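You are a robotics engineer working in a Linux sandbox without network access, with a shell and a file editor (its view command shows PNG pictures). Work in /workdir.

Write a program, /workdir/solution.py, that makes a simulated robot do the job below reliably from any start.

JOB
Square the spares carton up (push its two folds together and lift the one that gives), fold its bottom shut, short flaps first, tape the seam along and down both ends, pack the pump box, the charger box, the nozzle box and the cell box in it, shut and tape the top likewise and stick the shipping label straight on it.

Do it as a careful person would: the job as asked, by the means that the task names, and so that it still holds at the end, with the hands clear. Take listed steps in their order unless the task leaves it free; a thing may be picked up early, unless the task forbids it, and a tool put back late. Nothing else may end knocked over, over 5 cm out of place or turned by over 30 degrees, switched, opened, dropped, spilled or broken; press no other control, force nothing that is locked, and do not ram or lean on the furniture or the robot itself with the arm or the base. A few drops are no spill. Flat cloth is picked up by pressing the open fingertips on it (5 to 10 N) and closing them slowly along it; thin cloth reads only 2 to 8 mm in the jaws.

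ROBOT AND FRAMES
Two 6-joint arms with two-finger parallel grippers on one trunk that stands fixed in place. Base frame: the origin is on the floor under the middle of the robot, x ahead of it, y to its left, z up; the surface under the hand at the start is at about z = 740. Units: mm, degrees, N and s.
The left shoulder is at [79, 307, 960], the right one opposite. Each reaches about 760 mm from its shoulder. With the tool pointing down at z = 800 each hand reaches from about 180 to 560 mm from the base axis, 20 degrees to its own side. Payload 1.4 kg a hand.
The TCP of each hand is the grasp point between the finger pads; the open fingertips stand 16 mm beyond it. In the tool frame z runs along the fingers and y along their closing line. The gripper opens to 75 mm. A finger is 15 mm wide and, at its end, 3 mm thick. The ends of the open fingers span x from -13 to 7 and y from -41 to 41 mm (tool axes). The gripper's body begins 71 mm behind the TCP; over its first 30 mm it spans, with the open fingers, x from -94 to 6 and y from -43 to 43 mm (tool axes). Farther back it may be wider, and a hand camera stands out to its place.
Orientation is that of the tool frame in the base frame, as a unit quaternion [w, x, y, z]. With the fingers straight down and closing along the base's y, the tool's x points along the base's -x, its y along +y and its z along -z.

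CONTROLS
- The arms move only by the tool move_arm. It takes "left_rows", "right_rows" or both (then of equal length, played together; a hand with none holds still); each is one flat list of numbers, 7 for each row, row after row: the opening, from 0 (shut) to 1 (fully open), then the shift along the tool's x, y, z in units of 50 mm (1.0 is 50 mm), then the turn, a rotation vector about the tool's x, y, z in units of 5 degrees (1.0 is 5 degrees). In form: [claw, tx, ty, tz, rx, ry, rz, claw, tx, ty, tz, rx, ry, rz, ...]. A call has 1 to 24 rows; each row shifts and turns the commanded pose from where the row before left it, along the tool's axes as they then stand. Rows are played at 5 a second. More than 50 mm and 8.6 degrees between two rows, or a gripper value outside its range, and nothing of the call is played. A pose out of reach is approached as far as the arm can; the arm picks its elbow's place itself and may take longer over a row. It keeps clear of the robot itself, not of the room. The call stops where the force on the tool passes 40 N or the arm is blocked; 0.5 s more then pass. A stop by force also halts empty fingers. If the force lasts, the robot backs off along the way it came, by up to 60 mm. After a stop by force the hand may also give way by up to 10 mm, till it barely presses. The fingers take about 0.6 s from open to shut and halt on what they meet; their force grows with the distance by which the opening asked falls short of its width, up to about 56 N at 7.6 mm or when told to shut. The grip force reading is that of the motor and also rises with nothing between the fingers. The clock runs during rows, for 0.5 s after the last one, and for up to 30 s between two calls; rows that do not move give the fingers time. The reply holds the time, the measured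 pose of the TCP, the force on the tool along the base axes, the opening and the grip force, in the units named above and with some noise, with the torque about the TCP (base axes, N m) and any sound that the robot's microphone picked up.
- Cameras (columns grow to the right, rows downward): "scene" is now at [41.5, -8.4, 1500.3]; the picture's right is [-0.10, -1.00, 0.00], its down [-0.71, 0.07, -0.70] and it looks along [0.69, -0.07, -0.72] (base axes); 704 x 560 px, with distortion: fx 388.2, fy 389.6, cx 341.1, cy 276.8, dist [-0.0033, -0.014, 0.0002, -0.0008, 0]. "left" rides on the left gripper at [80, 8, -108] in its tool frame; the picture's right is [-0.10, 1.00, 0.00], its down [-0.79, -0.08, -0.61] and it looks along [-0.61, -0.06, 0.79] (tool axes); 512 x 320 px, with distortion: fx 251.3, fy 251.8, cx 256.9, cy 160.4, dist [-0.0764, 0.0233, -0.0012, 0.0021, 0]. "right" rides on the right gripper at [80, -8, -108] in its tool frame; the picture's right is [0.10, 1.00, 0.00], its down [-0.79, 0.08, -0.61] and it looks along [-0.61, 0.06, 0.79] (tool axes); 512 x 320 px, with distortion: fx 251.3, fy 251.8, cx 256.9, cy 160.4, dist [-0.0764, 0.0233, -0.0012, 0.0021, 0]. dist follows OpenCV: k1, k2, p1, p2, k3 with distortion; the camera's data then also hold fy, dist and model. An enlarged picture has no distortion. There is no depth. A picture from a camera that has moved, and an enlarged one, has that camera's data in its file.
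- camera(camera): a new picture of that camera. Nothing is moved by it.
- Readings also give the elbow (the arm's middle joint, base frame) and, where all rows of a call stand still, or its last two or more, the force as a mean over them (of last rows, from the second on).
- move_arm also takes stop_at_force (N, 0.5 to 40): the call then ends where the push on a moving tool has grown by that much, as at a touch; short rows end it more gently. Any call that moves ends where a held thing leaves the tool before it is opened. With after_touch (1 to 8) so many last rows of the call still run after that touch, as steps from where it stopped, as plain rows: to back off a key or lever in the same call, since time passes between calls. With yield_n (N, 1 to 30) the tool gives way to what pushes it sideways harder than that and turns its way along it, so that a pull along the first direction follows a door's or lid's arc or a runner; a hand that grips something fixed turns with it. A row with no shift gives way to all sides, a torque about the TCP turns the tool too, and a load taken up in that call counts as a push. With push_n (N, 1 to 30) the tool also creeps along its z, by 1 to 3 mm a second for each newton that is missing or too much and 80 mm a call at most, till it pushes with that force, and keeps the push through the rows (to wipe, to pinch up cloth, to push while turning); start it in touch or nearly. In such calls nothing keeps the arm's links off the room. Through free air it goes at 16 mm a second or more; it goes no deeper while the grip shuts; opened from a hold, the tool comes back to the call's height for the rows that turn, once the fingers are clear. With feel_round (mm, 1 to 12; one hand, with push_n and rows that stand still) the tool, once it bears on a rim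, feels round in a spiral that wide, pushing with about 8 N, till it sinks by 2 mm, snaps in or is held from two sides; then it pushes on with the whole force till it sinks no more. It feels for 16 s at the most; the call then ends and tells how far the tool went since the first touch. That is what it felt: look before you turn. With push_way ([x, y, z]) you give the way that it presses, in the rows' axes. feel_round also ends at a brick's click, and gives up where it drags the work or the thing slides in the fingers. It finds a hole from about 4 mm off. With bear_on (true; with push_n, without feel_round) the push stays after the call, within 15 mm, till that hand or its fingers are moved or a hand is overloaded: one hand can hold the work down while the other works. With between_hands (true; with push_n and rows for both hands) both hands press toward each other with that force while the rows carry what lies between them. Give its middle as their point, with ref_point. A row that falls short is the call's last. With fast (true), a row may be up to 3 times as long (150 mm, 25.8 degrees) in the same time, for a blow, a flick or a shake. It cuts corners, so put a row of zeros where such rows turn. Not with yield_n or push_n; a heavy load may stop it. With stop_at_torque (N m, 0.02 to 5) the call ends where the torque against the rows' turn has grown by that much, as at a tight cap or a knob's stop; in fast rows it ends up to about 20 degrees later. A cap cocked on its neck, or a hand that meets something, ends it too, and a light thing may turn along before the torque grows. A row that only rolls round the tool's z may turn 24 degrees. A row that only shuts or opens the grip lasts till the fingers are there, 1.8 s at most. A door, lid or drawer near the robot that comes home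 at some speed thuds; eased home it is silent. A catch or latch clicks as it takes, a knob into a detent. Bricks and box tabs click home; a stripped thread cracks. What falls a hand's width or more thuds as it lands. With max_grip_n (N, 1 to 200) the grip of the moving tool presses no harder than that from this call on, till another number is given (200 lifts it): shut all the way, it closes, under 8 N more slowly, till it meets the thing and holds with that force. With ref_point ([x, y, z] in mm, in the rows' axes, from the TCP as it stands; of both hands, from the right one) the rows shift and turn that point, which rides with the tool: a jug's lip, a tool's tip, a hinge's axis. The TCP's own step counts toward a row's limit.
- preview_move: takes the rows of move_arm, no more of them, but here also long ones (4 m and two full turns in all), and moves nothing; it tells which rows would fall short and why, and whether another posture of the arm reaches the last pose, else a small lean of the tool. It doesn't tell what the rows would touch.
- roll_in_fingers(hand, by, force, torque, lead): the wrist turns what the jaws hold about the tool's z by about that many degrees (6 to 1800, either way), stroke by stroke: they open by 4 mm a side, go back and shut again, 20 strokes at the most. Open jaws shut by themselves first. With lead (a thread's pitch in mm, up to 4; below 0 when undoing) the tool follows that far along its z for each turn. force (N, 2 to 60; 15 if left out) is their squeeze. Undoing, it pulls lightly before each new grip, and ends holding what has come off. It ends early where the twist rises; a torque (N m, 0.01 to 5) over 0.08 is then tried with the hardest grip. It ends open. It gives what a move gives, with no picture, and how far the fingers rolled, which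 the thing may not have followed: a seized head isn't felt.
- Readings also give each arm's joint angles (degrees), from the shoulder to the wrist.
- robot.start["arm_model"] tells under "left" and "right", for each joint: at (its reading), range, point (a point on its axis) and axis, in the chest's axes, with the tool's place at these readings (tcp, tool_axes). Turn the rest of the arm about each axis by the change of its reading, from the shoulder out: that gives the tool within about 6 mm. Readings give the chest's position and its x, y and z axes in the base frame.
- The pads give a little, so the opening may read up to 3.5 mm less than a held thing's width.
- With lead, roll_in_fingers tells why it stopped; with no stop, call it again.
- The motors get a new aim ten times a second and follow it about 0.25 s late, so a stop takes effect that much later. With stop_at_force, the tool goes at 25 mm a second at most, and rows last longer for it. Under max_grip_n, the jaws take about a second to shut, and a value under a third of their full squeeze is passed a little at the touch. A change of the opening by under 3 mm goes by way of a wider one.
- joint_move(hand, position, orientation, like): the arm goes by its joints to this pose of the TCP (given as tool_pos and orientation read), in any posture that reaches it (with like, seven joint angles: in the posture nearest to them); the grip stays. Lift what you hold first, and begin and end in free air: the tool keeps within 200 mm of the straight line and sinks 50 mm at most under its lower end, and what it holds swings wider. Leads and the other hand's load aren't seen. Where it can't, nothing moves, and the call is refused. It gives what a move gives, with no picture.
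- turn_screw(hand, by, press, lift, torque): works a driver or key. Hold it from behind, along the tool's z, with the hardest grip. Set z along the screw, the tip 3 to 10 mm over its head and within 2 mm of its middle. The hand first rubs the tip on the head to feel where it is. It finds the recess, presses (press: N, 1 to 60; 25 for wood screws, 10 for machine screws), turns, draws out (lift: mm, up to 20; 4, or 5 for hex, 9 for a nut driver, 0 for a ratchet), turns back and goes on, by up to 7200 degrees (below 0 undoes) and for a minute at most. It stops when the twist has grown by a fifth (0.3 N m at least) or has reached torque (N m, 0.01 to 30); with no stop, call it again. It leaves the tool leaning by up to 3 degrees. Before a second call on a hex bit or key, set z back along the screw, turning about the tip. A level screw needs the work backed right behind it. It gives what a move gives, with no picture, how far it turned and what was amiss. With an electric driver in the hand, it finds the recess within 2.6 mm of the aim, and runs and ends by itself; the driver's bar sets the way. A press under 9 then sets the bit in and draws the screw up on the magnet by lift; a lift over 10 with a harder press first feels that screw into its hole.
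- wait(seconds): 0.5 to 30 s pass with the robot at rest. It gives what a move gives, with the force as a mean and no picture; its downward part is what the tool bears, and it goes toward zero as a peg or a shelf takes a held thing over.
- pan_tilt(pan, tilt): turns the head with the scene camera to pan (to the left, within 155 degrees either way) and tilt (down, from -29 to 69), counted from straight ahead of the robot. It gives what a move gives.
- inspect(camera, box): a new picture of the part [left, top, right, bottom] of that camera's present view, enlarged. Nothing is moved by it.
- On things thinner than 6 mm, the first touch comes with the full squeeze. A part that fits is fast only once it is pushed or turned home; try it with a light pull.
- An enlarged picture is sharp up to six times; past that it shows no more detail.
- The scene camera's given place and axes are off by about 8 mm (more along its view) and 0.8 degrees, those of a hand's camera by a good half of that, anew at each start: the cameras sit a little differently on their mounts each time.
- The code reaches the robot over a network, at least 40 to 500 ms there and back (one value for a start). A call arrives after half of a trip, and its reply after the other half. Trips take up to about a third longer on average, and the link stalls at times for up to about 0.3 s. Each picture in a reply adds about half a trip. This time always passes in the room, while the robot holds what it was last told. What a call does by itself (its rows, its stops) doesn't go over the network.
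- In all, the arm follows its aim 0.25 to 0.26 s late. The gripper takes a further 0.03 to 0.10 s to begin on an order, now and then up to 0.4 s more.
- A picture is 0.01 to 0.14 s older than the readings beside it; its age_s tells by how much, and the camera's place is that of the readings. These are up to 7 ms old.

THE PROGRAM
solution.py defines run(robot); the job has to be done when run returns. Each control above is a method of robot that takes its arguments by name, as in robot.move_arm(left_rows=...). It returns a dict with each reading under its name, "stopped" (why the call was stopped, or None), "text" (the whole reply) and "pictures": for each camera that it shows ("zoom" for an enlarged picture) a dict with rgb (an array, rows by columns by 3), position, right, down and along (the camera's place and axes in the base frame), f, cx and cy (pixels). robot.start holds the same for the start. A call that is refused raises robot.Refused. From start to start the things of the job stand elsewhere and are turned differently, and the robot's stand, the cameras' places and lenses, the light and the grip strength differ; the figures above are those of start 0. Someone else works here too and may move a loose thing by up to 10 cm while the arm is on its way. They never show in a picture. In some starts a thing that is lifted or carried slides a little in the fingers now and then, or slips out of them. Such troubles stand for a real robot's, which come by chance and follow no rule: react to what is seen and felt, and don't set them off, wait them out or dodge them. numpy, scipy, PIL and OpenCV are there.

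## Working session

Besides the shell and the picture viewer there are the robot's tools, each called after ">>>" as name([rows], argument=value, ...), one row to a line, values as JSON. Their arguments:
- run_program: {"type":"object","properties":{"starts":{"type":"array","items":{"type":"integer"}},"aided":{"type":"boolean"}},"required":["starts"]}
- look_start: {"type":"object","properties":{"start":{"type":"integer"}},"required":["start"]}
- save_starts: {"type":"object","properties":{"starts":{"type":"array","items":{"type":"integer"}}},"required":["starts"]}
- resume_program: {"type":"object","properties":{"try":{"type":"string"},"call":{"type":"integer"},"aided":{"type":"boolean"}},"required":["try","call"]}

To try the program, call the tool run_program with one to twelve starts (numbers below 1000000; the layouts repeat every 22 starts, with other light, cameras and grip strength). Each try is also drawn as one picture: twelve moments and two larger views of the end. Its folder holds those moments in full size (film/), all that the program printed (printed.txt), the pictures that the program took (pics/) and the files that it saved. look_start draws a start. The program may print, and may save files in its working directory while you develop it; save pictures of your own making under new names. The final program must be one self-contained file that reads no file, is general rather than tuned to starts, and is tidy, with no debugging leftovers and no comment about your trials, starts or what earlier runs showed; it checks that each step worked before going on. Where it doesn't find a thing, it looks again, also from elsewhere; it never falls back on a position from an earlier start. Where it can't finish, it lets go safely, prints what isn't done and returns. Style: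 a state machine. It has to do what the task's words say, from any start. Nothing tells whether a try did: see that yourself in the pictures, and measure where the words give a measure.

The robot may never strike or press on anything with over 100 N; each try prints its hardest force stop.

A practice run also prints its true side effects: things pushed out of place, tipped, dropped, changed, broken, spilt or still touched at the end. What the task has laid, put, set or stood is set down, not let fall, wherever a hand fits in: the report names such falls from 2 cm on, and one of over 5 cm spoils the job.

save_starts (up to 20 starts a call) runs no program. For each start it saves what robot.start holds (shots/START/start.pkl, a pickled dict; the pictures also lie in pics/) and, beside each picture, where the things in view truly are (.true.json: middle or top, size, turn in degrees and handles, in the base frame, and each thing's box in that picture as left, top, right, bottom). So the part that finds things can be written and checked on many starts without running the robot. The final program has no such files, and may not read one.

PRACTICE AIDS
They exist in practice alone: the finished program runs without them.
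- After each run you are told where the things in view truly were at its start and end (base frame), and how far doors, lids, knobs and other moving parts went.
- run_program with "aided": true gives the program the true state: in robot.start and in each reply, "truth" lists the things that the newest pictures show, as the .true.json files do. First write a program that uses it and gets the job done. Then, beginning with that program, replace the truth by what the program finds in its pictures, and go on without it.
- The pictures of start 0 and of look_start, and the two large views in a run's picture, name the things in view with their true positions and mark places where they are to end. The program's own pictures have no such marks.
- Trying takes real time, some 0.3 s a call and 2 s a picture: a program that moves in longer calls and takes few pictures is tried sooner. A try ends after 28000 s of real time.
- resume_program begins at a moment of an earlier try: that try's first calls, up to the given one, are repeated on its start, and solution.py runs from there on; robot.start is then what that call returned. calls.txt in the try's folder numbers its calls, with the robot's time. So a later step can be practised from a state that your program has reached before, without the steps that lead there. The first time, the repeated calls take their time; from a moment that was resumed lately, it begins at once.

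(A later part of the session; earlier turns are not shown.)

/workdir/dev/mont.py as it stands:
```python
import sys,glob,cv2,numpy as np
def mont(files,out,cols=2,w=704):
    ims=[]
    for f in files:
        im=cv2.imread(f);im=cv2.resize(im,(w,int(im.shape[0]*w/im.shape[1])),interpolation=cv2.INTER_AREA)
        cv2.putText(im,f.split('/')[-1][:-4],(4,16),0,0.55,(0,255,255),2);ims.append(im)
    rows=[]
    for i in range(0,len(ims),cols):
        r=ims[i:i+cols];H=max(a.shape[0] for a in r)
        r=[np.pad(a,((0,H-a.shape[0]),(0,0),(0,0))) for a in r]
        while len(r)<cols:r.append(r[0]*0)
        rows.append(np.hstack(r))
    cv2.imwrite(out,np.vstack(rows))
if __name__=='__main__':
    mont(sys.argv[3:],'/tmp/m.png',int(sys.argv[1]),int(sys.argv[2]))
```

>>> resume_program(try="054_start18", call=257, aided=true)

```text
start 18: the program ran to its end; ended at 629 s after 30 calls; force stops 0; side effects: sp label is still touched; picture: runs/060_start18/film.png
truly, at the start (base frame, mm): spares carton middle [425.0, -50.0, 742.0], turned -90.0 degrees; pump box middle [311.0, 191.0, 757.0], turned 59.0 degrees; spares carton inside top [380.0, -50.0, 828.0], turned -90.0 degrees; charger box middle [534.0, 256.0, 757.0], turned 55.0 degrees; nozzle box middle [419.0, 256.0, 754.0], turned 120.0 degrees; cell box middle [472.0, 149.0, 751.0], turned -112.0 degrees; shipping label middle [665.0, 160.0, 815.0], turned -90.0 degrees; spares carton front bottom flap middle [331.0, -50.0, 742.0], turned to 0.0 degrees (shut 90.0, open 0.0); spares carton left bottom flap middle [335.0, -15.0, 749.0], turned to 0.0 degrees (shut 90.0, open 0.0); spares carton back bottom flap middle [331.0, -220.0, 752.0], turned to 0.0 degrees (shut 90.0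, open 0.0); spares carton left wall middle [425.0, -15.0, 749.0], turned to 2.0 degrees (shut 90.0, open 0.0); spares carton back wall middle [425.0, -220.0, 752.0], turned to 178.0 degrees (shut 90.0, open 0.0); spares carton front top flap middle [519.0, -50.0, 742.0], turned to 0.0 degrees (shut 90.0, open 0.0); spares carton left top flap middle [515.0, -15.0, 749.0], turned to 0.0 degrees (shut 90.0, open 0.0); spares carton back top flap middle [519.0, -220.0, 752.0], turned to 0.0 degrees (shut 90.0, open 0.0); folded teal t-shirt middle [307.0, 496.0, 769.0], turned -89.0 degrees
truly, at the end (base frame, mm): spares carton middle [351.0, -201.0, 876.0], turned -50.0 degrees; spares carton inside top [417.0, -145.0, 921.0], turned -50.0 degrees; charger box middle [534.0, 256.0, 757.0], turned 55.0 degrees; nozzle box middle [419.0, 256.0, 754.0], turned 120.0 degrees; cell box middle [472.0, 149.0, 751.0], turned -112.0 degrees; shipping label middle [377.0, -174.0, 937.0], turned -140.0 degrees; spares carton left bottom flap middle [368.0, -88.0, 922.0], turned to 92.2 degrees (shut 90.0, open 0.0); spares carton front bottom flap middle [384.0, -173.0, 927.0], turned to 90.0 degrees (shut 90.0, open 0.0); spares carton left wall middle [341.0, -54.0, 876.0], turned to 87.8 degrees (shut 90.0, open 0.0); spares carton back bottom flap middle [455.0, -122.0, 927.0], turned to 90.3 degrees (shut 90.0, open 0.0); spares carton right bottom flap middle [471.0, -207.0, 921.0], turned to 92.9 degrees (shut 90.0, open 0.0); spares carton back wall middle [488.0, -94.0, 876.0], turned to 92.2 degrees (shut 90.0, open 0.0); spares carton left top flap middle [341.0, -54.0, 787.0], turned to 0.0 degrees (shut 90.0, open 0.0); spares carton front top flap middle [351.0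, -201.0, 783.0], turned to -0.4 degrees (shut 90.0, open 0.0); spares carton right wall middle [498.0, -241.0, 876.0], turned to 87.8 degrees (shut 90.0, open 0.0); carton leaflet middle [689.0, -135.0, 873.0], turned -90.0 degrees
truly, parts that move: spares carton front bottom flap turns from 90 (shut) to 0 (open) degrees: 0 at the start, 0 to 90.1 on the way, 90 at the end; spares carton left bottom flap turns from 90 (shut) to 0 (open) degrees: 0 at the start, 0 to 92.2 on the way, 92.2 at the end; spares carton back bottom flap turns from 90 (shut) to 0 (open) degrees: 0 at the start, 0 to 90.3 on the way, 90.3 at the end; spares carton left wall turns from 90 (shut) to 0 (open) degrees: 2 at the start, 2 to 87.8 on the way, 87.8 at the end; spares carton back wall turns from 90 (shut) to 0 (open) degrees: 178 at the start, 92.2 to 178 on the way, 92.2 at the end; spares carton front top flap turns from 90 (shut) to 0 (open) degrees: 0 at the start, -0.5 to 0 on the way, -0.4 at the end; spares carton left top flap turns from 90 (shut) to 0 (open) degrees: 0 at the start, 0 to 0 on the way, 0 at the end; spares carton back top flap turns from 90 (shut) to 0 (open) degrees: 0 at the start, 0 to 0 on the way, 0 at the end
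resume 590.4 590.4 end
== lab t 590.4
  see carton [ 416.5 -143.2] yaw 40.0 l 92 r 93 f 90 n 90 | [350.0, -199.0, 876.0] y-50 t90 
[np.float64(23.4251356601483), np.float64(16.54414819306686)] [array([0.]), array([0.6])]
   at tip [625.7 159.8 814.3] w 24.1 F [-0.   0.1  0. ] label [665.0, 160.0, 815.0] -90.0 0 [814.0, 816.0]  
   shut tip [626.7 161.  816.9] w 0.0 F [ 0.1 -0.3 -0.3] label [665.0, 160.0, 819.0] -90.0 0 [815.0, 823.0]  
   pull 10 tip [616.6 163.1 817.8] w 0.0 F [-2.2 -0.3  0.5] label [656.0, 164.0, 819.0] -90.0 1 [815.0, 824.0]  
   pull 40 tip [585.5 163.4 823.7] w 0.0 F [-2.2 -0.3  1. ] label [624.0, 163.0, 823.0] -90.0 8 [815.0, 830.0]  
   pull 100 tip [525.4 163.2 841.3] w 0.0 F [-2.3 -0.3  1.2] label [560.0, 163.0, 824.0] -90.0 28 [801.0, 848.0]  
== lab2 t 614.3
34.6883875803255
   over tip [ 358.5 -140.5 1015.6] w 0.0 F [-1.5  1.4  1.1] label [371.0, -167.0, 985.0] -140.0 39 [951.0, 1018.0]  
   h 60 tip [ 357.8 -140.4  991.3] w 0.0 F [ 0.8 -0.6  0.1] label [371.0, -167.0, 961.0] -140.0 38 [929.0, 994.0]  
   h 45 tip [ 357.4 -141.   975.3] w 0.0 F [ 0.4 -0.3  0.3] label [375.0, -171.0, 954.0] -140.0 27 [929.0, 978.0]  
   h 30 tip [ 357.1 -140.4  959.9] w 0.0 F [ 0.7 -0.5  0.1] label [376.0, -173.0, 946.0] -140.0 18 [929.0, 963.0]  
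   h 18 tip [ 356.9 -140.   948.5] w 0.0 F [ 1.2 -1.  -0.2] label [376.0, -173.0, 940.0] -140.0 6 [929.0, 951.0]  
   h 8 tip [ 357.8 -141.2  942.7] w 0.0 F [ 1.4 -1.2 -0.5] label [377.0, -174.0, 937.0] -140.0 0 [929.0, 945.0]
```

```bash
cd /workdir; r=$(ls -d runs/* | tail -1); python3 dev/mont.py 3 440 $(ls $r/pics/*zoom.png | tail -5) $(ls $r/pics/*left.png | tail -1)
```

```text
(no output)
```

View /tmp/m.png

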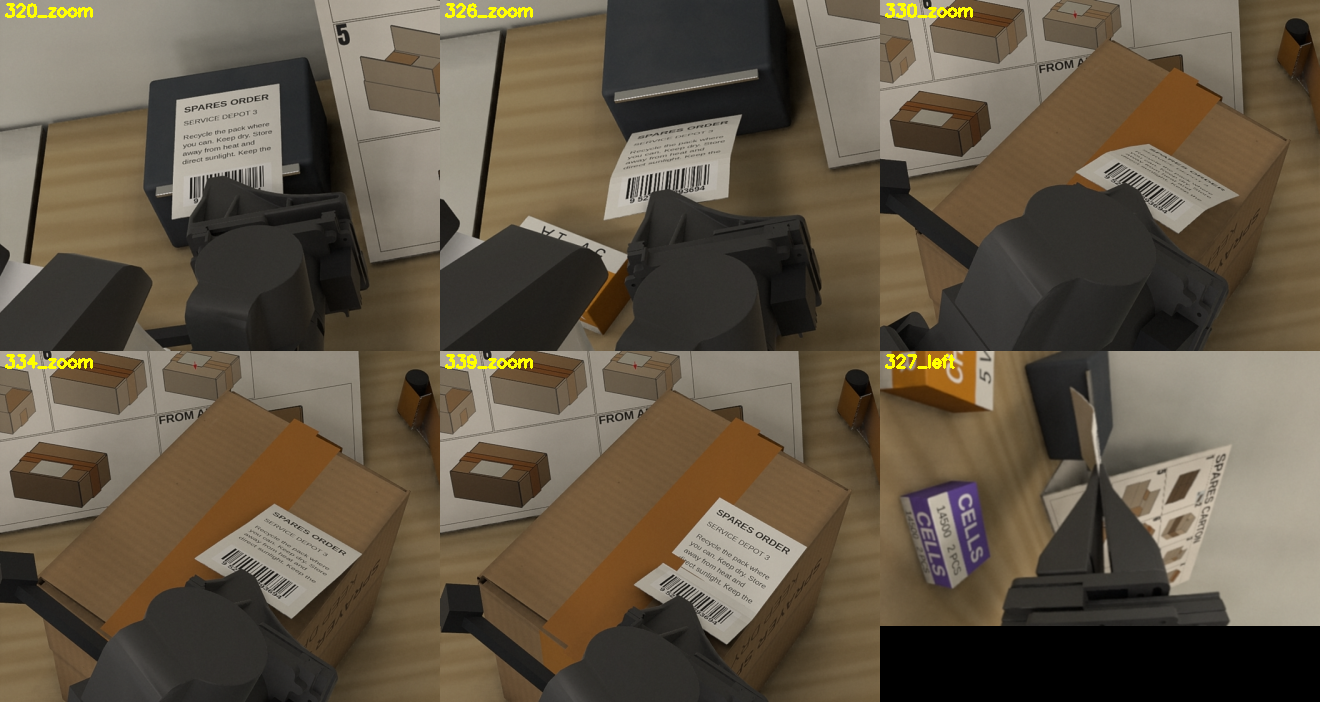

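```bash
cd /workdir; ls; wc -l src/*.py dev/*.py; cat src/1_geom.py src/2_arm.py
```

```text
__pycache__
dev
pics
runs
shots
solution.py
src
start0
   118 src/1_geom.py
   251 src/2_arm.py
   184 src/3_things.py
   114 src/4_body.py
     5 src/5_eyes.py
   761 src/6_job.py
    21 dev/build.py
    13 dev/e1.py
    19 dev/e10.py
    19 dev/e11.py
    26 dev/e12.py
    22 dev/e13.py
    16 dev/e14.py
    16 dev/e15.py
    13 dev/e16.py
    12 dev/e17.py
    11 dev/e18.py
    24 dev/e19.py
    15 dev/e2.py
    16 dev/e20.py
    14 dev/e3.py
    21 dev/e4.py
    17 dev/e5.py
    15 dev/e6.py
    14 dev/e7.py
    18 dev/e8.py
    14 dev/e9.py
   146 dev/hooks.py
    15 dev/k0.py
     3 dev/lastzoom.py
   193 dev/lib0.py
    30 dev/lib1.py
    77 dev/lib2.py
    61 dev/mock.py
    15 dev/mont.py
     7 dev/off.py
    19 dev/t1.py
    25 dev/t10.py
    30 dev/t11.py
    13 dev/t2.py
    14 dev/t20.py
    15 dev/t21.py
    11 dev/t22.py
    42 dev/t23.py
    22 dev/t24.py
    10 dev/t3.py
    22 dev/t4.py
     7 dev/t5.py
    17 dev/t6.py
    12 dev/t7.py
    19 dev/t8.py
     8 dev/t9.py
    17 dev/x_cal.py
    16 dev/x_fric.py
    26 dev/x_label.py
    10 dev/x_pole.py
     9 dev/x_thr.py
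     6 dev/x_zoom.py
  2706 total
"""Squares the spares carton up, shuts and tapes its bottom, packs it, shuts and tapes its top, labels it.

The job is a state machine (class Job). Each state looks with the head camera, plans the hands' poses
against a model of the room, acts, and looks again to see whether the step worked.
Units: mm, degrees, N; base frame unless said otherwise.
"""
import itertools
import math
from collections import Counter, namedtuple

import cv2
import numpy as np
from scipy.optimize import least_squares, minimize
from scipy.sparse.csgraph import dijkstra
from scipy.spatial.distance import cdist
from scipy.spatial.transform import Rotation

# ---------------------------------------------------------------------------------------------- geometry

EYE = np.eye(3)
AHEAD, LEFT, UP = EYE
TABLE_Z = 740.0

Block = namedtuple("Block", "centre axes half")


class Trouble(Exception):
    """A step did not go as it should."""


def vec(*parts):
    return np.array(parts, float)


def unit(v):
    v = np.asarray(v, float)
    return v / np.linalg.norm(v, axis=-1, keepdims=True)


def cos_sin(degrees):
    return np.cos(np.radians(degrees)), np.sin(np.radians(degrees))


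def wrap(degrees, period=360):
    return (degrees + period / 2) % period - period / 2


def heading(v):
    return math.degrees(math.atan2(v[1], v[0]))


def turn(axis, degrees):
    """Rotation about an axis; an array of angles gives an array of rotations."""
    x, y, z = unit(axis)
    cross = np.array([[0, -z, y], [z, 0, -x], [-y, x, 0]])
    c, s = cos_sin(np.asarray(degrees, float)[..., None, None])
    return EYE + s * cross + (1 - c) * (cross @ cross)


def yawed(degrees):
    return turn(UP, degrees)


def rotation_vector(axes):
    return np.degrees(Rotation.from_matrix(axes).as_rotvec())


def rotation_of(vector):
    return Rotation.from_rotvec(np.radians(vector)).as_matrix()


def tool_axes(pointing, closing):
    """Tool frame whose fingers lie along pointing and close as nearly as may be along closing."""
    z = unit(pointing)
    y = unit(closing - z * (closing @ z))
    return np.column_stack([np.cross(y, z), y, z])


def string_of_balls(start, end, count, radius):
    """Balls (x, y, z, radius) along a line; start and end may be arrays of points."""
    share = np.linspace(0, 1, count)[:, None]
    centres = np.asarray(start, float)[..., None, :] * (1 - share) + np.asarray(end, float)[..., None, :] * share
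    return np.concatenate([centres, np.full(centres.shape[:-1] + (1,), float(radius))], -1)


def placed(balls, origin, axes):
    """Balls given in a frame, moved to where that frame (or each of an array of frames) stands."""
    centres = balls[:, :3] @ np.swapaxes(axes, -1, -2) + origin[..., None, :]
    return np.concatenate([centres, np.broadcast_to(balls[:, 3:], centres.shape[:-1] + (1,))], -1)


def gaps_to_blocks(balls, blocks):
    """Each ball's distance from the nearest block, below zero inside one."""
    nearest = np.full(balls.shape[:-1], 1e3, np.float32)
    points = balls[..., :3].astype(np.float32).reshape(-1, 3).T
    for block in blocks:
        axes = block.axes.T.astype(np.float32)
        out = np.abs(axes @ points - (axes @ block.centre)[:, None].astype(np.float32))
        out -= block.half[:, None].astype(np.float32)
        gap = np.sqrt((np.maximum(out, 0) ** 2).sum(0)) + np.minimum(out.max(0), 0)
        np.minimum(nearest, gap.reshape(nearest.shape), out=nearest)
    return nearest - balls[..., 3]


def thinned(balls):
    """Fewer balls that fill about the same room."""
    balls = balls.reshape(-1, 4)
    balls = balls[np.argsort(-balls[:, 3])]
    return balls[np.unique((balls[:, :3] // 24).astype(int), axis=0, return_index=True)[1]] + vec(0, 0, 0, 4)


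def gaps_to_balls(balls, others):
    """Each ball's distance from the nearest of the other balls."""
    points = balls[..., :3].reshape(-1, 3)
    gaps = [(cdist(points[k:k + 2000], others[:, :3]) - others[:, 3]).min(1) for k in range(0, len(points), 2000)]
    return np.concatenate(gaps).reshape(balls.shape[:-1]) - balls[..., 3]


# ---------------------------------------------------------------------------------------------- the arms

JOINT_LOW = vec(-148, -88, 26, -88, 2, -118)
JOINT_HIGH = vec(173, 118, 175, 88, 178, 118)
JOINT_STIFFNESS = vec(80, 80, 80, 10, 10, 10)  # N m per radian
JOINT_TRAVEL = vec(1.0, 0.9, 0.7, 0.5, 0.4, 0.25)  # how much a degree of each joint counts in a route
UPPER_ARM, FOREARM, WRIST, HAND = vec(0, 0, 264), vec(245, 0, 60), vec(74, 0, 0), vec(166.3, 0, -44)
LEVEL = np.array([[0, 0, 1], [0, 1, 0], [-1, 0, 0.0]])  # tool axes with the fingers pointing ahead
FINGERTIP = vec(0, 0, 16)
FULL_OPENING = 75.0
FINGER_EDGES = unit([(0, 0.3, -1), (0, -0.3, -1), (-0.97, 0.3, -1), (-0.97, -0.3, -1)])  # from the tip; they are slippery
TRUNK = [Block(vec(-100, 0, 600), EYE, vec(260, 440, 293)), Block(vec(-35, 0, 1200), EYE, vec(30, 35, 310)),
         Block(vec(10, 0, 1490), EYE, vec(55, 70, 50))]

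Load = namedtuple("Load", "balls weight middle")  # what a hand holds, in the tool frame
NO_LOAD = Load(np.zeros((0, 4)), 0.0, np.zeros(3))

# One moment of a contact: the fingertip (or the finger named by finger, -1 or 1 along the tool's y) lies
# on point and pushes with force; into is the direction into the surface.
# how tells whether any part of the finger will do, only its tip, or only its tip so square on that it grips.
ANYHOW, BY_TIP, GRIPPING = range(3)
Touch = namedtuple("Touch", "point into force blocks opening finger how", defaults=(0.0, 0, BY_TIP))
Plan = namedtuple("Plan", "free pressing axes cost")  # joint angles without and with the push


def hand_balls(side, opening):
    """The gripper in the tool frame, without the last 14 mm of its fingers."""
    parts = [string_of_balls((-44, 0, -110), (-44, 0, -166), 2, 35),
             string_of_balls((15, 0, -118), (55, 8 * side, -118), 3, 8), [[82, 8 * side, -116, 18]]]
    for x in (-4, -44, -84):
        parts += [string_of_balls((x, -35, z), (x, 35, z), 2, 10) for z in (-68, -91)]
    outline = np.vstack([np.linspace((6, 2), (6, -58), 7), np.linspace((-19, 2), (-90, -58), 9),
                         np.linspace((-12, -12), (-40, -54), 4)])
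    x, z = outline.T
    for y in (-1, 1):
        parts.append(np.column_stack([x, y * (opening / 2 + 3 + (16 - z) * 0.31), z, 0 * z]))
        if opening > 10:
            parts.append(np.column_stack([x, y * opening / 2 + 0 * z, z, 0 * z])[:16:2])
    return np.vstack(parts)


class Arm:
    """One arm: its geometry, what it was last told and what it holds."""

    def __init__(self, name):
        self.name = name
        self.side = 1 if name == "left" else -1
        self.base = vec(60, 300 * self.side, 960)
        self.told = self.read = None
        self.opening = FULL_OPENING
        self.width = FULL_OPENING
        self.load = NO_LOAD

    def chain(self, q):
        """The tool's place and axes, the joints' places and the joints' axes."""
        q = np.asarray(q, float)
        way = -self.side
        axes = yawed(way * q[..., 0])
        hinge = axes[..., 1]
        shoulder = self.base + axes @ vec(20, 0, 0)
        axes = axes @ turn(LEFT, q[..., 1])
        elbow = shoulder + axes @ UPPER_ARM
        axes = axes @ turn(LEFT, q[..., 2] - 90)
        wrist = elbow + axes @ FOREARM
        axes = axes @ turn(LEFT, q[..., 3])
        knuckle, swing = wrist + axes @ WRIST, -way * axes[..., 2]
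        axes = axes @ yawed(-way * (q[..., 4] - 90)) @ turn(AHEAD, way * q[..., 5])
        points = [self.base + 0 * elbow, shoulder, elbow, wrist, knuckle, knuckle]
        lines = [way * UP + 0 * elbow, hinge, hinge, hinge, swing, way * axes[..., 0]]
        return knuckle + axes @ HAND, axes @ LEVEL, np.stack(points, -2), np.stack(lines, -2)

    def pose(self, q=None):
        return self.chain(self.read if q is None else q)[:2]

    def tip(self):
        place, axes = self.pose()
        return place + axes @ FINGERTIP

    def joints(self, place, axes):
        """Joint angles for poses; for a pose out of reach the elbow comes out straight, past its limit."""
        way = -self.side
        knuckle = place - axes @ (LEVEL.T @ HAND) - self.base
        swing = np.degrees(np.arctan2(knuckle[..., 1], knuckle[..., 0]))
        rest = yawed(-swing) @ axes @ LEVEL.T
        bend = np.degrees(np.arcsin(np.clip(rest[..., 1, 0], -1, 1)))
        pitch = np.degrees(np.arctan2(-rest[..., 2, 0], rest[..., 0, 0]))
        roll = np.degrees(np.arctan2(-rest[..., 1, 2], rest[..., 1, 1]))
        c, s = cos_sin(pitch)
        out = np.hypot(knuckle[..., 0], knuckle[..., 1]) - 20 - WRIST[0] * c
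        high = knuckle[..., 2] + WRIST[0] * s
        span, upper, fore = np.hypot(out, high), UPPER_ARM[2], np.linalg.norm(FOREARM)

        def corner(a, b, opposite):
            return np.degrees(np.arccos(np.clip((a * a + b * b - opposite * opposite) / (2 * a * b), -1, 1)))

        lift = np.degrees(np.arctan2(out, high)) - corner(upper, span, fore)
        elbow = 180 - corner(upper, fore, span) + math.degrees(math.atan2(FOREARM[2], FOREARM[0]))
        return np.stack([way * swing, lift, elbow, wrap(pitch - lift - elbow + 90), 90 - way * bend, way * roll], -1)

    @staticmethod
    def play_left(q):
        """Degrees to the nearest joint limit."""
        return np.minimum(q - JOINT_LOW, JOINT_HIGH - q).min(-1)

    def give(self, q, point, force):
        """How far the soft joints give way when the hand exerts force at point."""
        _, _, points, lines = self.chain(q)
        torque = (np.cross(np.asarray(point)[..., None, :] - points, force) * lines).sum(-1) / 1000
        return np.degrees(torque / JOINT_STIFFNESS)

    def bearing(self, q):
        """What has to be told for the arm to stand at q with its load."""
        place, axes = self.pose(q)
        return q + self.give(q, place + axes @ self.load.middle, UP * self.load.weight)

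    def push(self, point):
        """The force exerted at point, reckoned from how far the joints have given way."""
        weight = 1 / vec(0.4, 0.4, 0.4, 0.06, 0.06, 0.06) * np.radians(JOINT_STIFFNESS)
        each = np.column_stack([self.give(self.read, point, force) * weight for force in EYE])
        return np.linalg.lstsq(each, (self.told - self.bearing(self.read)) * weight, rcond=None)[0]

    def balls(self, q=None, opening=None):
        """The arm and its load as balls, and for each the share of the usual clearance that it needs."""
        place, axes, points, _ = self.chain(self.read if q is None else q)
        hand = hand_balls(self.side, self.width if opening is None else opening)
        balls = np.concatenate([placed(np.vstack([hand, self.load.balls]), place, axes),
                                string_of_balls(points[..., 4, :], points[..., 3, :], 2, 36),
                                string_of_balls(points[..., 3, :], points[..., 2, :], 6, 42)], -2)
        need = np.ones(balls.shape[-2])
        need[:len(hand)] = np.minimum(1, 0.1 + (16 - hand[:, 2]) / 100)
        return balls, need

    def clearance(self, q, blocks, others=None, opening=None):
        """Distance from the blocks and, less a wider berth, from the other arm's balls."""
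        balls, need = self.balls(q, opening)
        gap = (gaps_to_blocks(balls, list(blocks) + TRUNK) / need).min(-1)
        if others is not None:
            gap = np.minimum(gap, (gaps_to_balls(balls, others) / need).min(-1) - 15)
        return gap

    def any_axes(self, near):
        """A spread of the tool orientations that this arm can take near a point."""
        bend, pitch, roll = np.array(list(itertools.product(range(-77, 78, 11), range(-10, 111, 10),
                                                            range(-110, 111, 20)))).T
        return yawed(heading(near - self.base)) @ turn(LEFT, pitch) @ yawed(bend) @ turn(AHEAD, roll) @ LEVEL

    def cost(self, free, pressing, blocks, others=None, opening=None, wanted=True):
        """How tight each of some postures is: well under 1 is roomy, 5 is touching or at a joint's limit."""
        play = np.minimum(self.play_left(free), self.play_left(pressing))
        cost = np.full(play.shape, 1e6)
        able = (play > 0) & wanted
        if able.any():
            gap = self.clearance(free[able], blocks, others, opening)
            twist = np.linalg.norm((pressing - free)[able], axis=-1)
            cost[able] = (np.exp(np.minimum((11 - gap) / 7, 12)) + np.exp((5 - play[able]) / 4)
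                          + 0.3 * (twist / 25) ** 2)
        return cost

    def touching(self, touch, axes):
        """Joint angles, without and with the push, for a touch made with the tool turned to axes."""
        tip = touch.point - touch.into * (np.abs(touch.into @ axes) @ vec(6, 3, 0))[..., None]
        free = self.joints(tip - axes @ (FINGERTIP + vec(0, touch.finger * touch.opening / 2, 0)), axes)
        return free, free + self.give(free, tip, touch.force)

    def plan(self, touches, choices=None, others=None, swivel=24):
        """The roomiest run of tool orientations for a run of touches.

        choices holds the orientations allowed (one array, or one for each touch, matched by index), others
        the other arm's balls at each touch; the choice changes by swivel degrees a touch at the most.
        """
        if choices is None:
            choices = self.any_axes(touches[len(touches) // 2].point)
        if np.ndim(choices) == 3:
            choices = [choices] * len(touches)
        flat = choices[0].reshape(-1, 9)
        total, came_from, postures = None, [], []
        for k, touch in enumerate(touches):
            postures.append(self.touching(touch, choices[k]))
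            cost = np.zeros(len(choices[k]))
            if touch.how != ANYHOW:
                rake = np.degrees(np.arcsin((-touch.into @ choices[k] @ FINGER_EDGES.T).min(-1)))
                cost += np.exp((10 - rake) / 6)
            if touch.how == GRIPPING:
                slant = np.degrees(np.arccos(choices[k][..., 2] @ touch.into * 0.9999))
                cost += np.exp(np.minimum(slant - 33, 50) / 5)
            cost += self.cost(*postures[-1], touch.blocks, None if others is None else others[k], touch.opening,
                              cost < 8)
            if total is not None:
                best = np.argsort(total)[:300]
                apart = np.degrees(np.arccos(np.clip((flat @ flat[best].T - 1) / 2, -1, 1)))
                ways = total[best] + np.where(apart <= swivel + 0.5, 0.15 * (apart / 20) ** 2, 1e6)
                came_from.append(best[ways.argmin(1)])
                cost = cost + ways.min(1)
            total = cost
        picks = [int(total.argmin())]
        for back in reversed(came_from):
            picks.insert(0, back[picks[0]])
        return Plan(*(np.array([postures[k][part][i] for k, i in enumerate(picks)]) for part in (0, 1)),
                    np.array([choices[k][i] for k, i in enumerate(picks)]), float(total.min()) / len(touches))

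    def line(self, start, end):
        """Joint angles that take the tool along a straight line."""
        (a, first), (b, last) = self.pose(start), self.pose(end)
        swing = rotation_vector(last @ first.T)
        count = 1 + int(max(np.linalg.norm(b - a) / 25, np.linalg.norm(swing) / 8))
        share = np.arange(1, count + 1)[:, None] / count
        return self.joints(a + (b - a) * share, rotation_of(swing * share) @ first)

    def shifted(self, q, shift):
        place, axes = self.pose(q)
        return self.joints(place + shift, axes)

    def route(self, goal, blocks, others, berth=22.0):
        """Joint angles that lead from where the arm is to goal, clear of everything; None if there are none."""
        ends = np.array([np.clip(self.read, JOINT_LOW, JOINT_HIGH), goal])
        end_places, end_gaps = self.pose(ends)[0], self.clearance(ends, blocks, others)

        def clear(q):
            near = cdist(self.pose(q)[0], end_places) * 0.15 + end_gaps - 1.5
            return self.clearance(q, blocks, others) >= np.minimum(berth, near.min(1))

        def leg_clear(a, b):
            return clear(np.linspace(a, b, 2 + int(np.abs((b - a) * JOINT_TRAVEL).max() / 1.5))).all()

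        if leg_clear(*ends):
            return ends[1:]
        chance = np.random.default_rng(0)
        for spread in (22, 45):
            between = ends[0] + (ends[1] - ends[0]) * chance.uniform(-0.1, 1.1, (500, 1)).clip(0, 1)
            between = between + chance.normal(0, spread, (500, 6)) * chance.uniform(0.3, 1, (500, 1))
            between = between[self.play_left(between) > 3]
            nodes = np.vstack([ends, between[clear(between)][:160]])
            lengths = cdist(nodes * JOINT_TRAVEL, nodes * JOINT_TRAVEL) + 6
            known = set()
            for _ in range(400):
                before = dijkstra(lengths, indices=0, return_predecessors=True)[1]
                if before[1] < 0:
                    break
                way = [1]
                while way[0]:
                    way.insert(0, before[way[0]])
                for a, b in zip(way, way[1:]):
                    if (a, b) not in known and not leg_clear(nodes[a], nodes[b]):
                        lengths[a, b] = lengths[b, a] = 0
                        break
                    known.add((a, b))
                else:
                    return nodes[way[1:]]
        return None
```

```bash
cd /workdir; cat src/3_things.py src/4_body.py src/5_eyes.py
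```

```text
# ---------------------------------------------------------------------------------------------- the things

HALF_LENGTH, HALF_WIDTH, HALF_HEIGHT = 121.75, 86.75, 50.75  # the carton, to the middle of its card
CARD = 3.5
FLAP = 86.0
SHORT_HINGE = 47.0
SIDES = {"left": (0, 1), "right": (0, -1), "far": (1, 0), "near": (-1, 0)}  # outward, across and along
SHORT_FLAPS, LONG_FLAPS = ("left", "right"), ("far", "near")


def sheet(start, end, reach):
    """The four corners of a sheet that reaches out from the edge start-end."""
    return np.array([start, end, end + reach, start + reach])


def sheet_block(corners):
    first, second = corners[1] - corners[0], corners[3] - corners[0]
    axes = np.column_stack([unit(first), unit(second), unit(np.cross(first, second))])
    return Block(corners.mean(0), axes, vec(np.linalg.norm(first), np.linalg.norm(second), CARD) / 2)


class Tube:
    """The carton as it lies on one long wall, from flat (angle 0) to square (angle 90); its far end may be shut."""

    def __init__(self, x, y, yaw, angle, shut=False):
        self.foot = vec(x, y, TABLE_Z + CARD / 2)  # the middle of the wall that lies on the table
        self.yaw, self.angle, self.shut = yaw, angle, shut
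        self.ahead, self.along = yawed(yaw)[:, 0], yawed(yaw)[:, 1]

    def bent(self, angle):
        return Tube(*self.foot[:2], self.yaw, angle)

    def slope(self):
        c, s = cos_sin(self.angle)
        return UP * s - self.along * c

    def on_wall(self, side, up):
        """A point on the outside of the left (1) or right (-1) wall, and the direction into that wall."""
        into = side * np.cross(self.ahead, self.slope())
        return self.foot + self.along * side * HALF_LENGTH + self.slope() * up - into * CARD / 2, into

    def sheets(self):
        low = [self.foot + self.along * side * HALF_LENGTH for side in (1, -1)]
        high = [corner + self.slope() * 2 * HALF_WIDTH + UP * max(0, CARD - self.angle / 4) for corner in low]
        walls = ((low[0], low[1], HALF_HEIGHT), (high[0], high[1], HALF_HEIGHT),
                 (low[0], high[0], SHORT_HINGE), (low[1], high[1], SHORT_HINGE))
        return [sheet(a - self.ahead * (hinge + FLAP), b - self.ahead * (hinge + FLAP),
                      self.ahead * (2 * hinge + FLAP * (2 - self.shut))) for a, b, hinge in walls]

    def blocks(self):
        return [sheet_block(corners) for corners in self.sheets()]

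    def middle(self):
        return self.foot + self.slope() * HALF_WIDTH


class Carton:
    """The squared carton standing on its lower flaps (stilts) or on its shut bottom.

    flaps holds how far each upper flap is folded inward; yaw 0 puts the seam along the base's y.
    """

    def __init__(self, x, y, yaw, stilts, flaps=None):
        self.yaw, self.stilts = yaw, stilts
        self.centre = vec(x, y, TABLE_Z + HALF_HEIGHT + (FLAP if stilts else CARD / 2))
        self.axes = yawed(yaw)
        self.across, self.along = self.axes[:, 0], self.axes[:, 1]
        self.flaps = dict.fromkeys(SIDES, 0.0) | (flaps or {})
        self.top = self.centre + UP * (HALF_HEIGHT + CARD / 2)

    def folded(self, **flaps):
        return Carton(*self.centre[:2], self.yaw, self.stilts, self.flaps | flaps)

    def moved(self, x, y, yaw):
        return Carton(x, y, yaw, self.stilts, self.flaps)

    def hinge(self, side):
        """The middle of a flap's hinge, the outward direction there, and half the hinge."""
        out = self.axes[:, :2] @ SIDES[side]
        if side in SHORT_FLAPS:
            return self.centre + out * HALF_LENGTH + UP * SHORT_HINGE, out, self.across * (HALF_WIDTH - CARD)
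        return self.centre + out * HALF_WIDTH + UP * HALF_HEIGHT, out, self.along * (HALF_LENGTH - CARD / 2)

    def on_flap(self, side, up, aside=0.0):
        """A point on the outside of a flap, and the direction into the flap."""
        middle, out, half = self.hinge(side)
        c, s = cos_sin(self.flaps[side])
        into = -out * c - UP * s
        return middle + (UP * c - out * s) * up + unit(half) * aside - into * CARD / 2, into

    def flap_sheet(self, side):
        middle, out, half = self.hinge(side)
        c, s = cos_sin(self.flaps[side])
        return sheet(middle - half, middle + half, (UP * c - out * s) * FLAP)

    def wall_sheet(self, side):
        middle, _, half = self.hinge(side)
        half = unit(half) * (HALF_WIDTH if side in SHORT_FLAPS else HALF_LENGTH)
        return sheet(middle - half, middle + half, UP * (TABLE_Z - middle[2]))

    def sheets(self):
        return [self.flap_sheet(side) for side in SIDES] + [self.wall_sheet(side) for side in SIDES]

    def blocks(self):
        return [sheet_block(corners) for corners in self.sheets()]


ROLLER, ROLL = vec(141, -50, 0), vec(50, 8, 0)  # in the gun's own frame
ROLLER_RADIUS = 12.5
GUN_BALLS = np.vstack([string_of_balls(ROLLER - UP * 14, ROLLER + UP * 14, 3, 13), [[112, -32, 0, 22]],
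                       [[*(ROLL + yawed(a) @ AHEAD * 27), 29] for a in range(0, 360, 45)],
                       string_of_balls((-15, -17, 0), (-140, -17, 0), 6, 16)])


class Gun:
    """The tape gun as it lies on the table; its own x runs from the handle to the roller."""

    def __init__(self, x, y, yaw):
        self.centre, self.yaw, self.axes = vec(x, y, TABLE_Z + 29), yaw, yawed(yaw)

    def blocks(self):
        parts = ((ROLL, (54, 54, 29)), ((120, -38, 0), (34, 25, 29)), ((-78, -17, 0), (76, 13, 17)))
        return [Block(self.centre + self.axes @ middle, self.axes, vec(*half)) for middle, half in parts]


class Grip:
    """Where the tool sits on a thing, in the thing's own frame; the thing's x leans the fingers, its y is pinched."""

    def __init__(self, place, lean, side, width, load):
        c, s = cos_sin(lean)
        self.place, self.axes, self.width = place, tool_axes(AHEAD * s - UP * c, LEFT * side), width
        self.load = Load(placed(load.balls, -place @ self.axes, self.axes.T), load.weight,
                         (load.middle - place) @ self.axes)

    def tool_pose(self, centre, axes):
        return centre + axes @ self.place, axes @ self.axes

    def thing_pose(self, place, axes):
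        axes = axes @ self.axes.T
        return place - axes @ self.place, axes


GUN_LOAD = Load(GUN_BALLS, 4.8, vec(25, 0, -3))
TAPING_GRIP = Grip(vec(-55, -17, -6), 15, -1, 22, GUN_LOAD)  # with the hand's camera toward the roll
CARRYING_GRIPS = [Grip(vec(-70, -17, -6), lean, 1, 22, GUN_LOAD) for lean in (10, 22, 34)]


def taping_axes(along, tilt):
    """The gun's axes as it rolls along a direction, roller down, its handle tilted forward by tilt."""
    c, s = cos_sin(tilt)
    x, y = -UP * c - along * s, UP * s - along * c
    return np.column_stack([x, y, np.cross(x, y)])


BOX_SIZES = {"pump": vec(105, 36, 34), "charger": vec(85, 46, 34), "nozzle": vec(70, 44, 28), "cell": vec(60, 36, 22)}
LABEL_SIZE = vec(114, 76)
LABEL_Z = 815.0


def box_block(name, x, y, yaw, floor=TABLE_Z):
    return Block(vec(x, y, floor + BOX_SIZES[name][2] / 2), yawed(yaw), BOX_SIZES[name] / 2)


def box_grip(name, lean, side, depth):
    """A grip across a box's middle, with the fingertips depth below its top."""
    length, width, height = BOX_SIZES[name]
    reach = vec(length - height, 0, 0) / 2
    balls = np.vstack([string_of_balls(LEFT * y - reach, LEFT * y + reach, 4, height / 2)
                       for y in ((width - height) / 2, (height - width) / 2)])
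    c, s = cos_sin(lean)
    place = UP * (height / 2 - depth) - (AHEAD * s - UP * c) * FINGERTIP[2]
    return Grip(place, lean, side, width, Load(balls, length * width * height * 1e-5, np.zeros(3)))


def leaflet_blocks(x, y, yaw):
    """The leaflet's easel, from the middle of its foot."""
    leaning = yawed(yaw) @ turn(LEFT, 20)
    return [Block(vec(x, y, TABLE_Z) + leaning @ vec(40, 0, 141), leaning, vec(40, 210, 141))]


def feeder_block(label):
    return Block(label.centre + label.axes @ vec(26, 0, -38), label.axes, vec(59, 60, 37))


# ---------------------------------------------------------------------------------------------- moving

class Slipped(Trouble):
    """What a hand held has left it."""


class Body:
    """Sends joint paths to the robot and keeps its readings."""

    def __init__(self, robot):
        self.robot = robot
        self.left, self.right = self.arms = Arm("left"), Arm("right")
        self.sounds = ""
        self.take(robot.start)
        for arm in self.arms:
            arm.told = arm.read

    def other(self, arm):
        return self.right if arm is self.left else self.left

    def take(self, reply):
        for arm in self.arms:
            if arm.name + "_joint angles" in reply:
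                arm.read = np.delete(np.array(reply[arm.name + "_joint angles"], float), 2)
                arm.width = reply[arm.name + "_grip_width"]
        self.sounds += str(reply.get("heard") or "")
        return reply

    def wait(self, seconds):
        self.take(self.robot.wait(seconds=seconds))

    def reset(self, arm):
        """Tells the arm to stand where it is, so that the commanded pose is known again."""
        q = np.clip(arm.read, JOINT_LOW + 1, JOINT_HIGH - 1)
        place, axes = arm.pose(q)
        x, y, z, w = Rotation.from_matrix(axes).as_quat().tolist()
        try:
            self.take(self.robot.joint_move(hand=arm.name, position=place.tolist(), orientation=[w, x, y, z],
                                            like=np.insert(q, 2, 0).tolist()))
        except self.robot.Refused:
            return
        arm.told = q

    @staticmethod
    def rows(arm, joints, opening):
        """move_arm's rows that take the arm's commanded pose through these joint angles."""
        places, axes = arm.pose(np.vstack([arm.told, joints]))
        shifts = np.einsum("ni,nij->nj", np.diff(places, axis=0), axes[:-1]) / 50
        swings = rotation_vector(np.swapaxes(axes[:-1], 1, 2) @ axes[1:]) / 5
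        return np.column_stack([np.full(len(shifts), opening / FULL_OPENING), shifts, swings])

    @staticmethod
    def spread(starts, paths, pace):
        """Cuts paths of equally many legs into rows of about pace mm."""
        rows = {arm: [] for arm in paths}
        for k in range(len(next(iter(paths.values())))):
            legs = {arm: (path[k - 1] if k else starts[arm], path[k]) for arm, path in paths.items()}
            count = 1
            for arm, (a, b) in legs.items():
                places, axes = arm.pose(np.linspace(a, b, 9))
                shift = np.linalg.norm(np.diff(places, axis=0), axis=1).max()
                swing = np.linalg.norm(rotation_vector(np.swapaxes(axes[:-1], 1, 2) @ axes[1:]), axis=1).max()
                count = max(count, math.ceil(8 * max(shift / pace, swing / min(8.0, pace / 3))))
            for arm, (a, b) in legs.items():
                rows[arm].extend(np.linspace(a, b, count + 1)[1:])
        return {arm: np.array(joints) for arm, joints in rows.items()}

    def move(self, paths, pace=15.0, settle=2, jolts=1, **options):
        """Plays joint paths, one for each arm named, together; then stands still for settle rows.

        It goes on after as many stops by force as jolts says.
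        """
        paths = {arm: np.clip(np.reshape(path, (-1, 6)), JOINT_LOW + 0.3, JOINT_HIGH - 0.3)
                 for arm, path in paths.items()}
        left_over = self.spread({arm: arm.told for arm in paths}, paths, pace)
        left_over = {arm: np.vstack([joints] + [joints[-1]] * settle) for arm, joints in left_over.items()}
        while len(next(iter(left_over.values()))):
            rows = {arm.name + "_rows": self.rows(arm, joints[:24], arm.opening).ravel().tolist()
                    for arm, joints in left_over.items()}
            reply = self.take(self.robot.move_arm(**rows, **options))
            for arm, joints in left_over.items():
                arm.told = arm.read if reply["stopped"] else joints[:24][-1]
            if reply["stopped"]:
                jolts -= "left the tool" not in reply["stopped"]
                if jolts < 0:
                    raise Trouble(reply["stopped"])
                if "left the tool" in reply["stopped"] and any(
                        arm.load is not NO_LOAD and f"({arm.name}" in reply["stopped"] for arm in paths):
                    raise Slipped(reply["stopped"])
                row = int(reply["stopped"].split("row")[1].split()[0].strip(":,"))
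                rest = {arm: joints[min(row, len(joints) - 1):] for arm, joints in left_over.items()}
                left_over = self.spread({arm: arm.told for arm in paths}, rest, pace + 1)
            elif "out of reach" in reply["text"]:
                for arm in paths:
                    self.reset(arm)
                raise Trouble("a pose was out of reach")
            else:
                left_over = {arm: joints[24:] for arm, joints in left_over.items()}

    def grip(self, arm, opening, force=200):
        """Opens or shuts one hand where it stands."""
        arm.opening = opening
        self.move({arm: arm.told}, settle=6 if force < 200 else 4, max_grip_n=force)

    def trim(self, arm, q, rounds=2):
        """Goes to q in free air and takes out the sag of the joints."""
        self.move({arm: arm.bearing(q)})
        for _ in range(rounds):
            miss = arm.pose(q)[0] - arm.pose()[0]
            if np.linalg.norm(miss) < 1.5:
                break
            self.move({arm: arm.shifted(arm.told, miss.clip(-12, 12))})


class Eyes:
    def __init__(self, body):
        self.body = body
```

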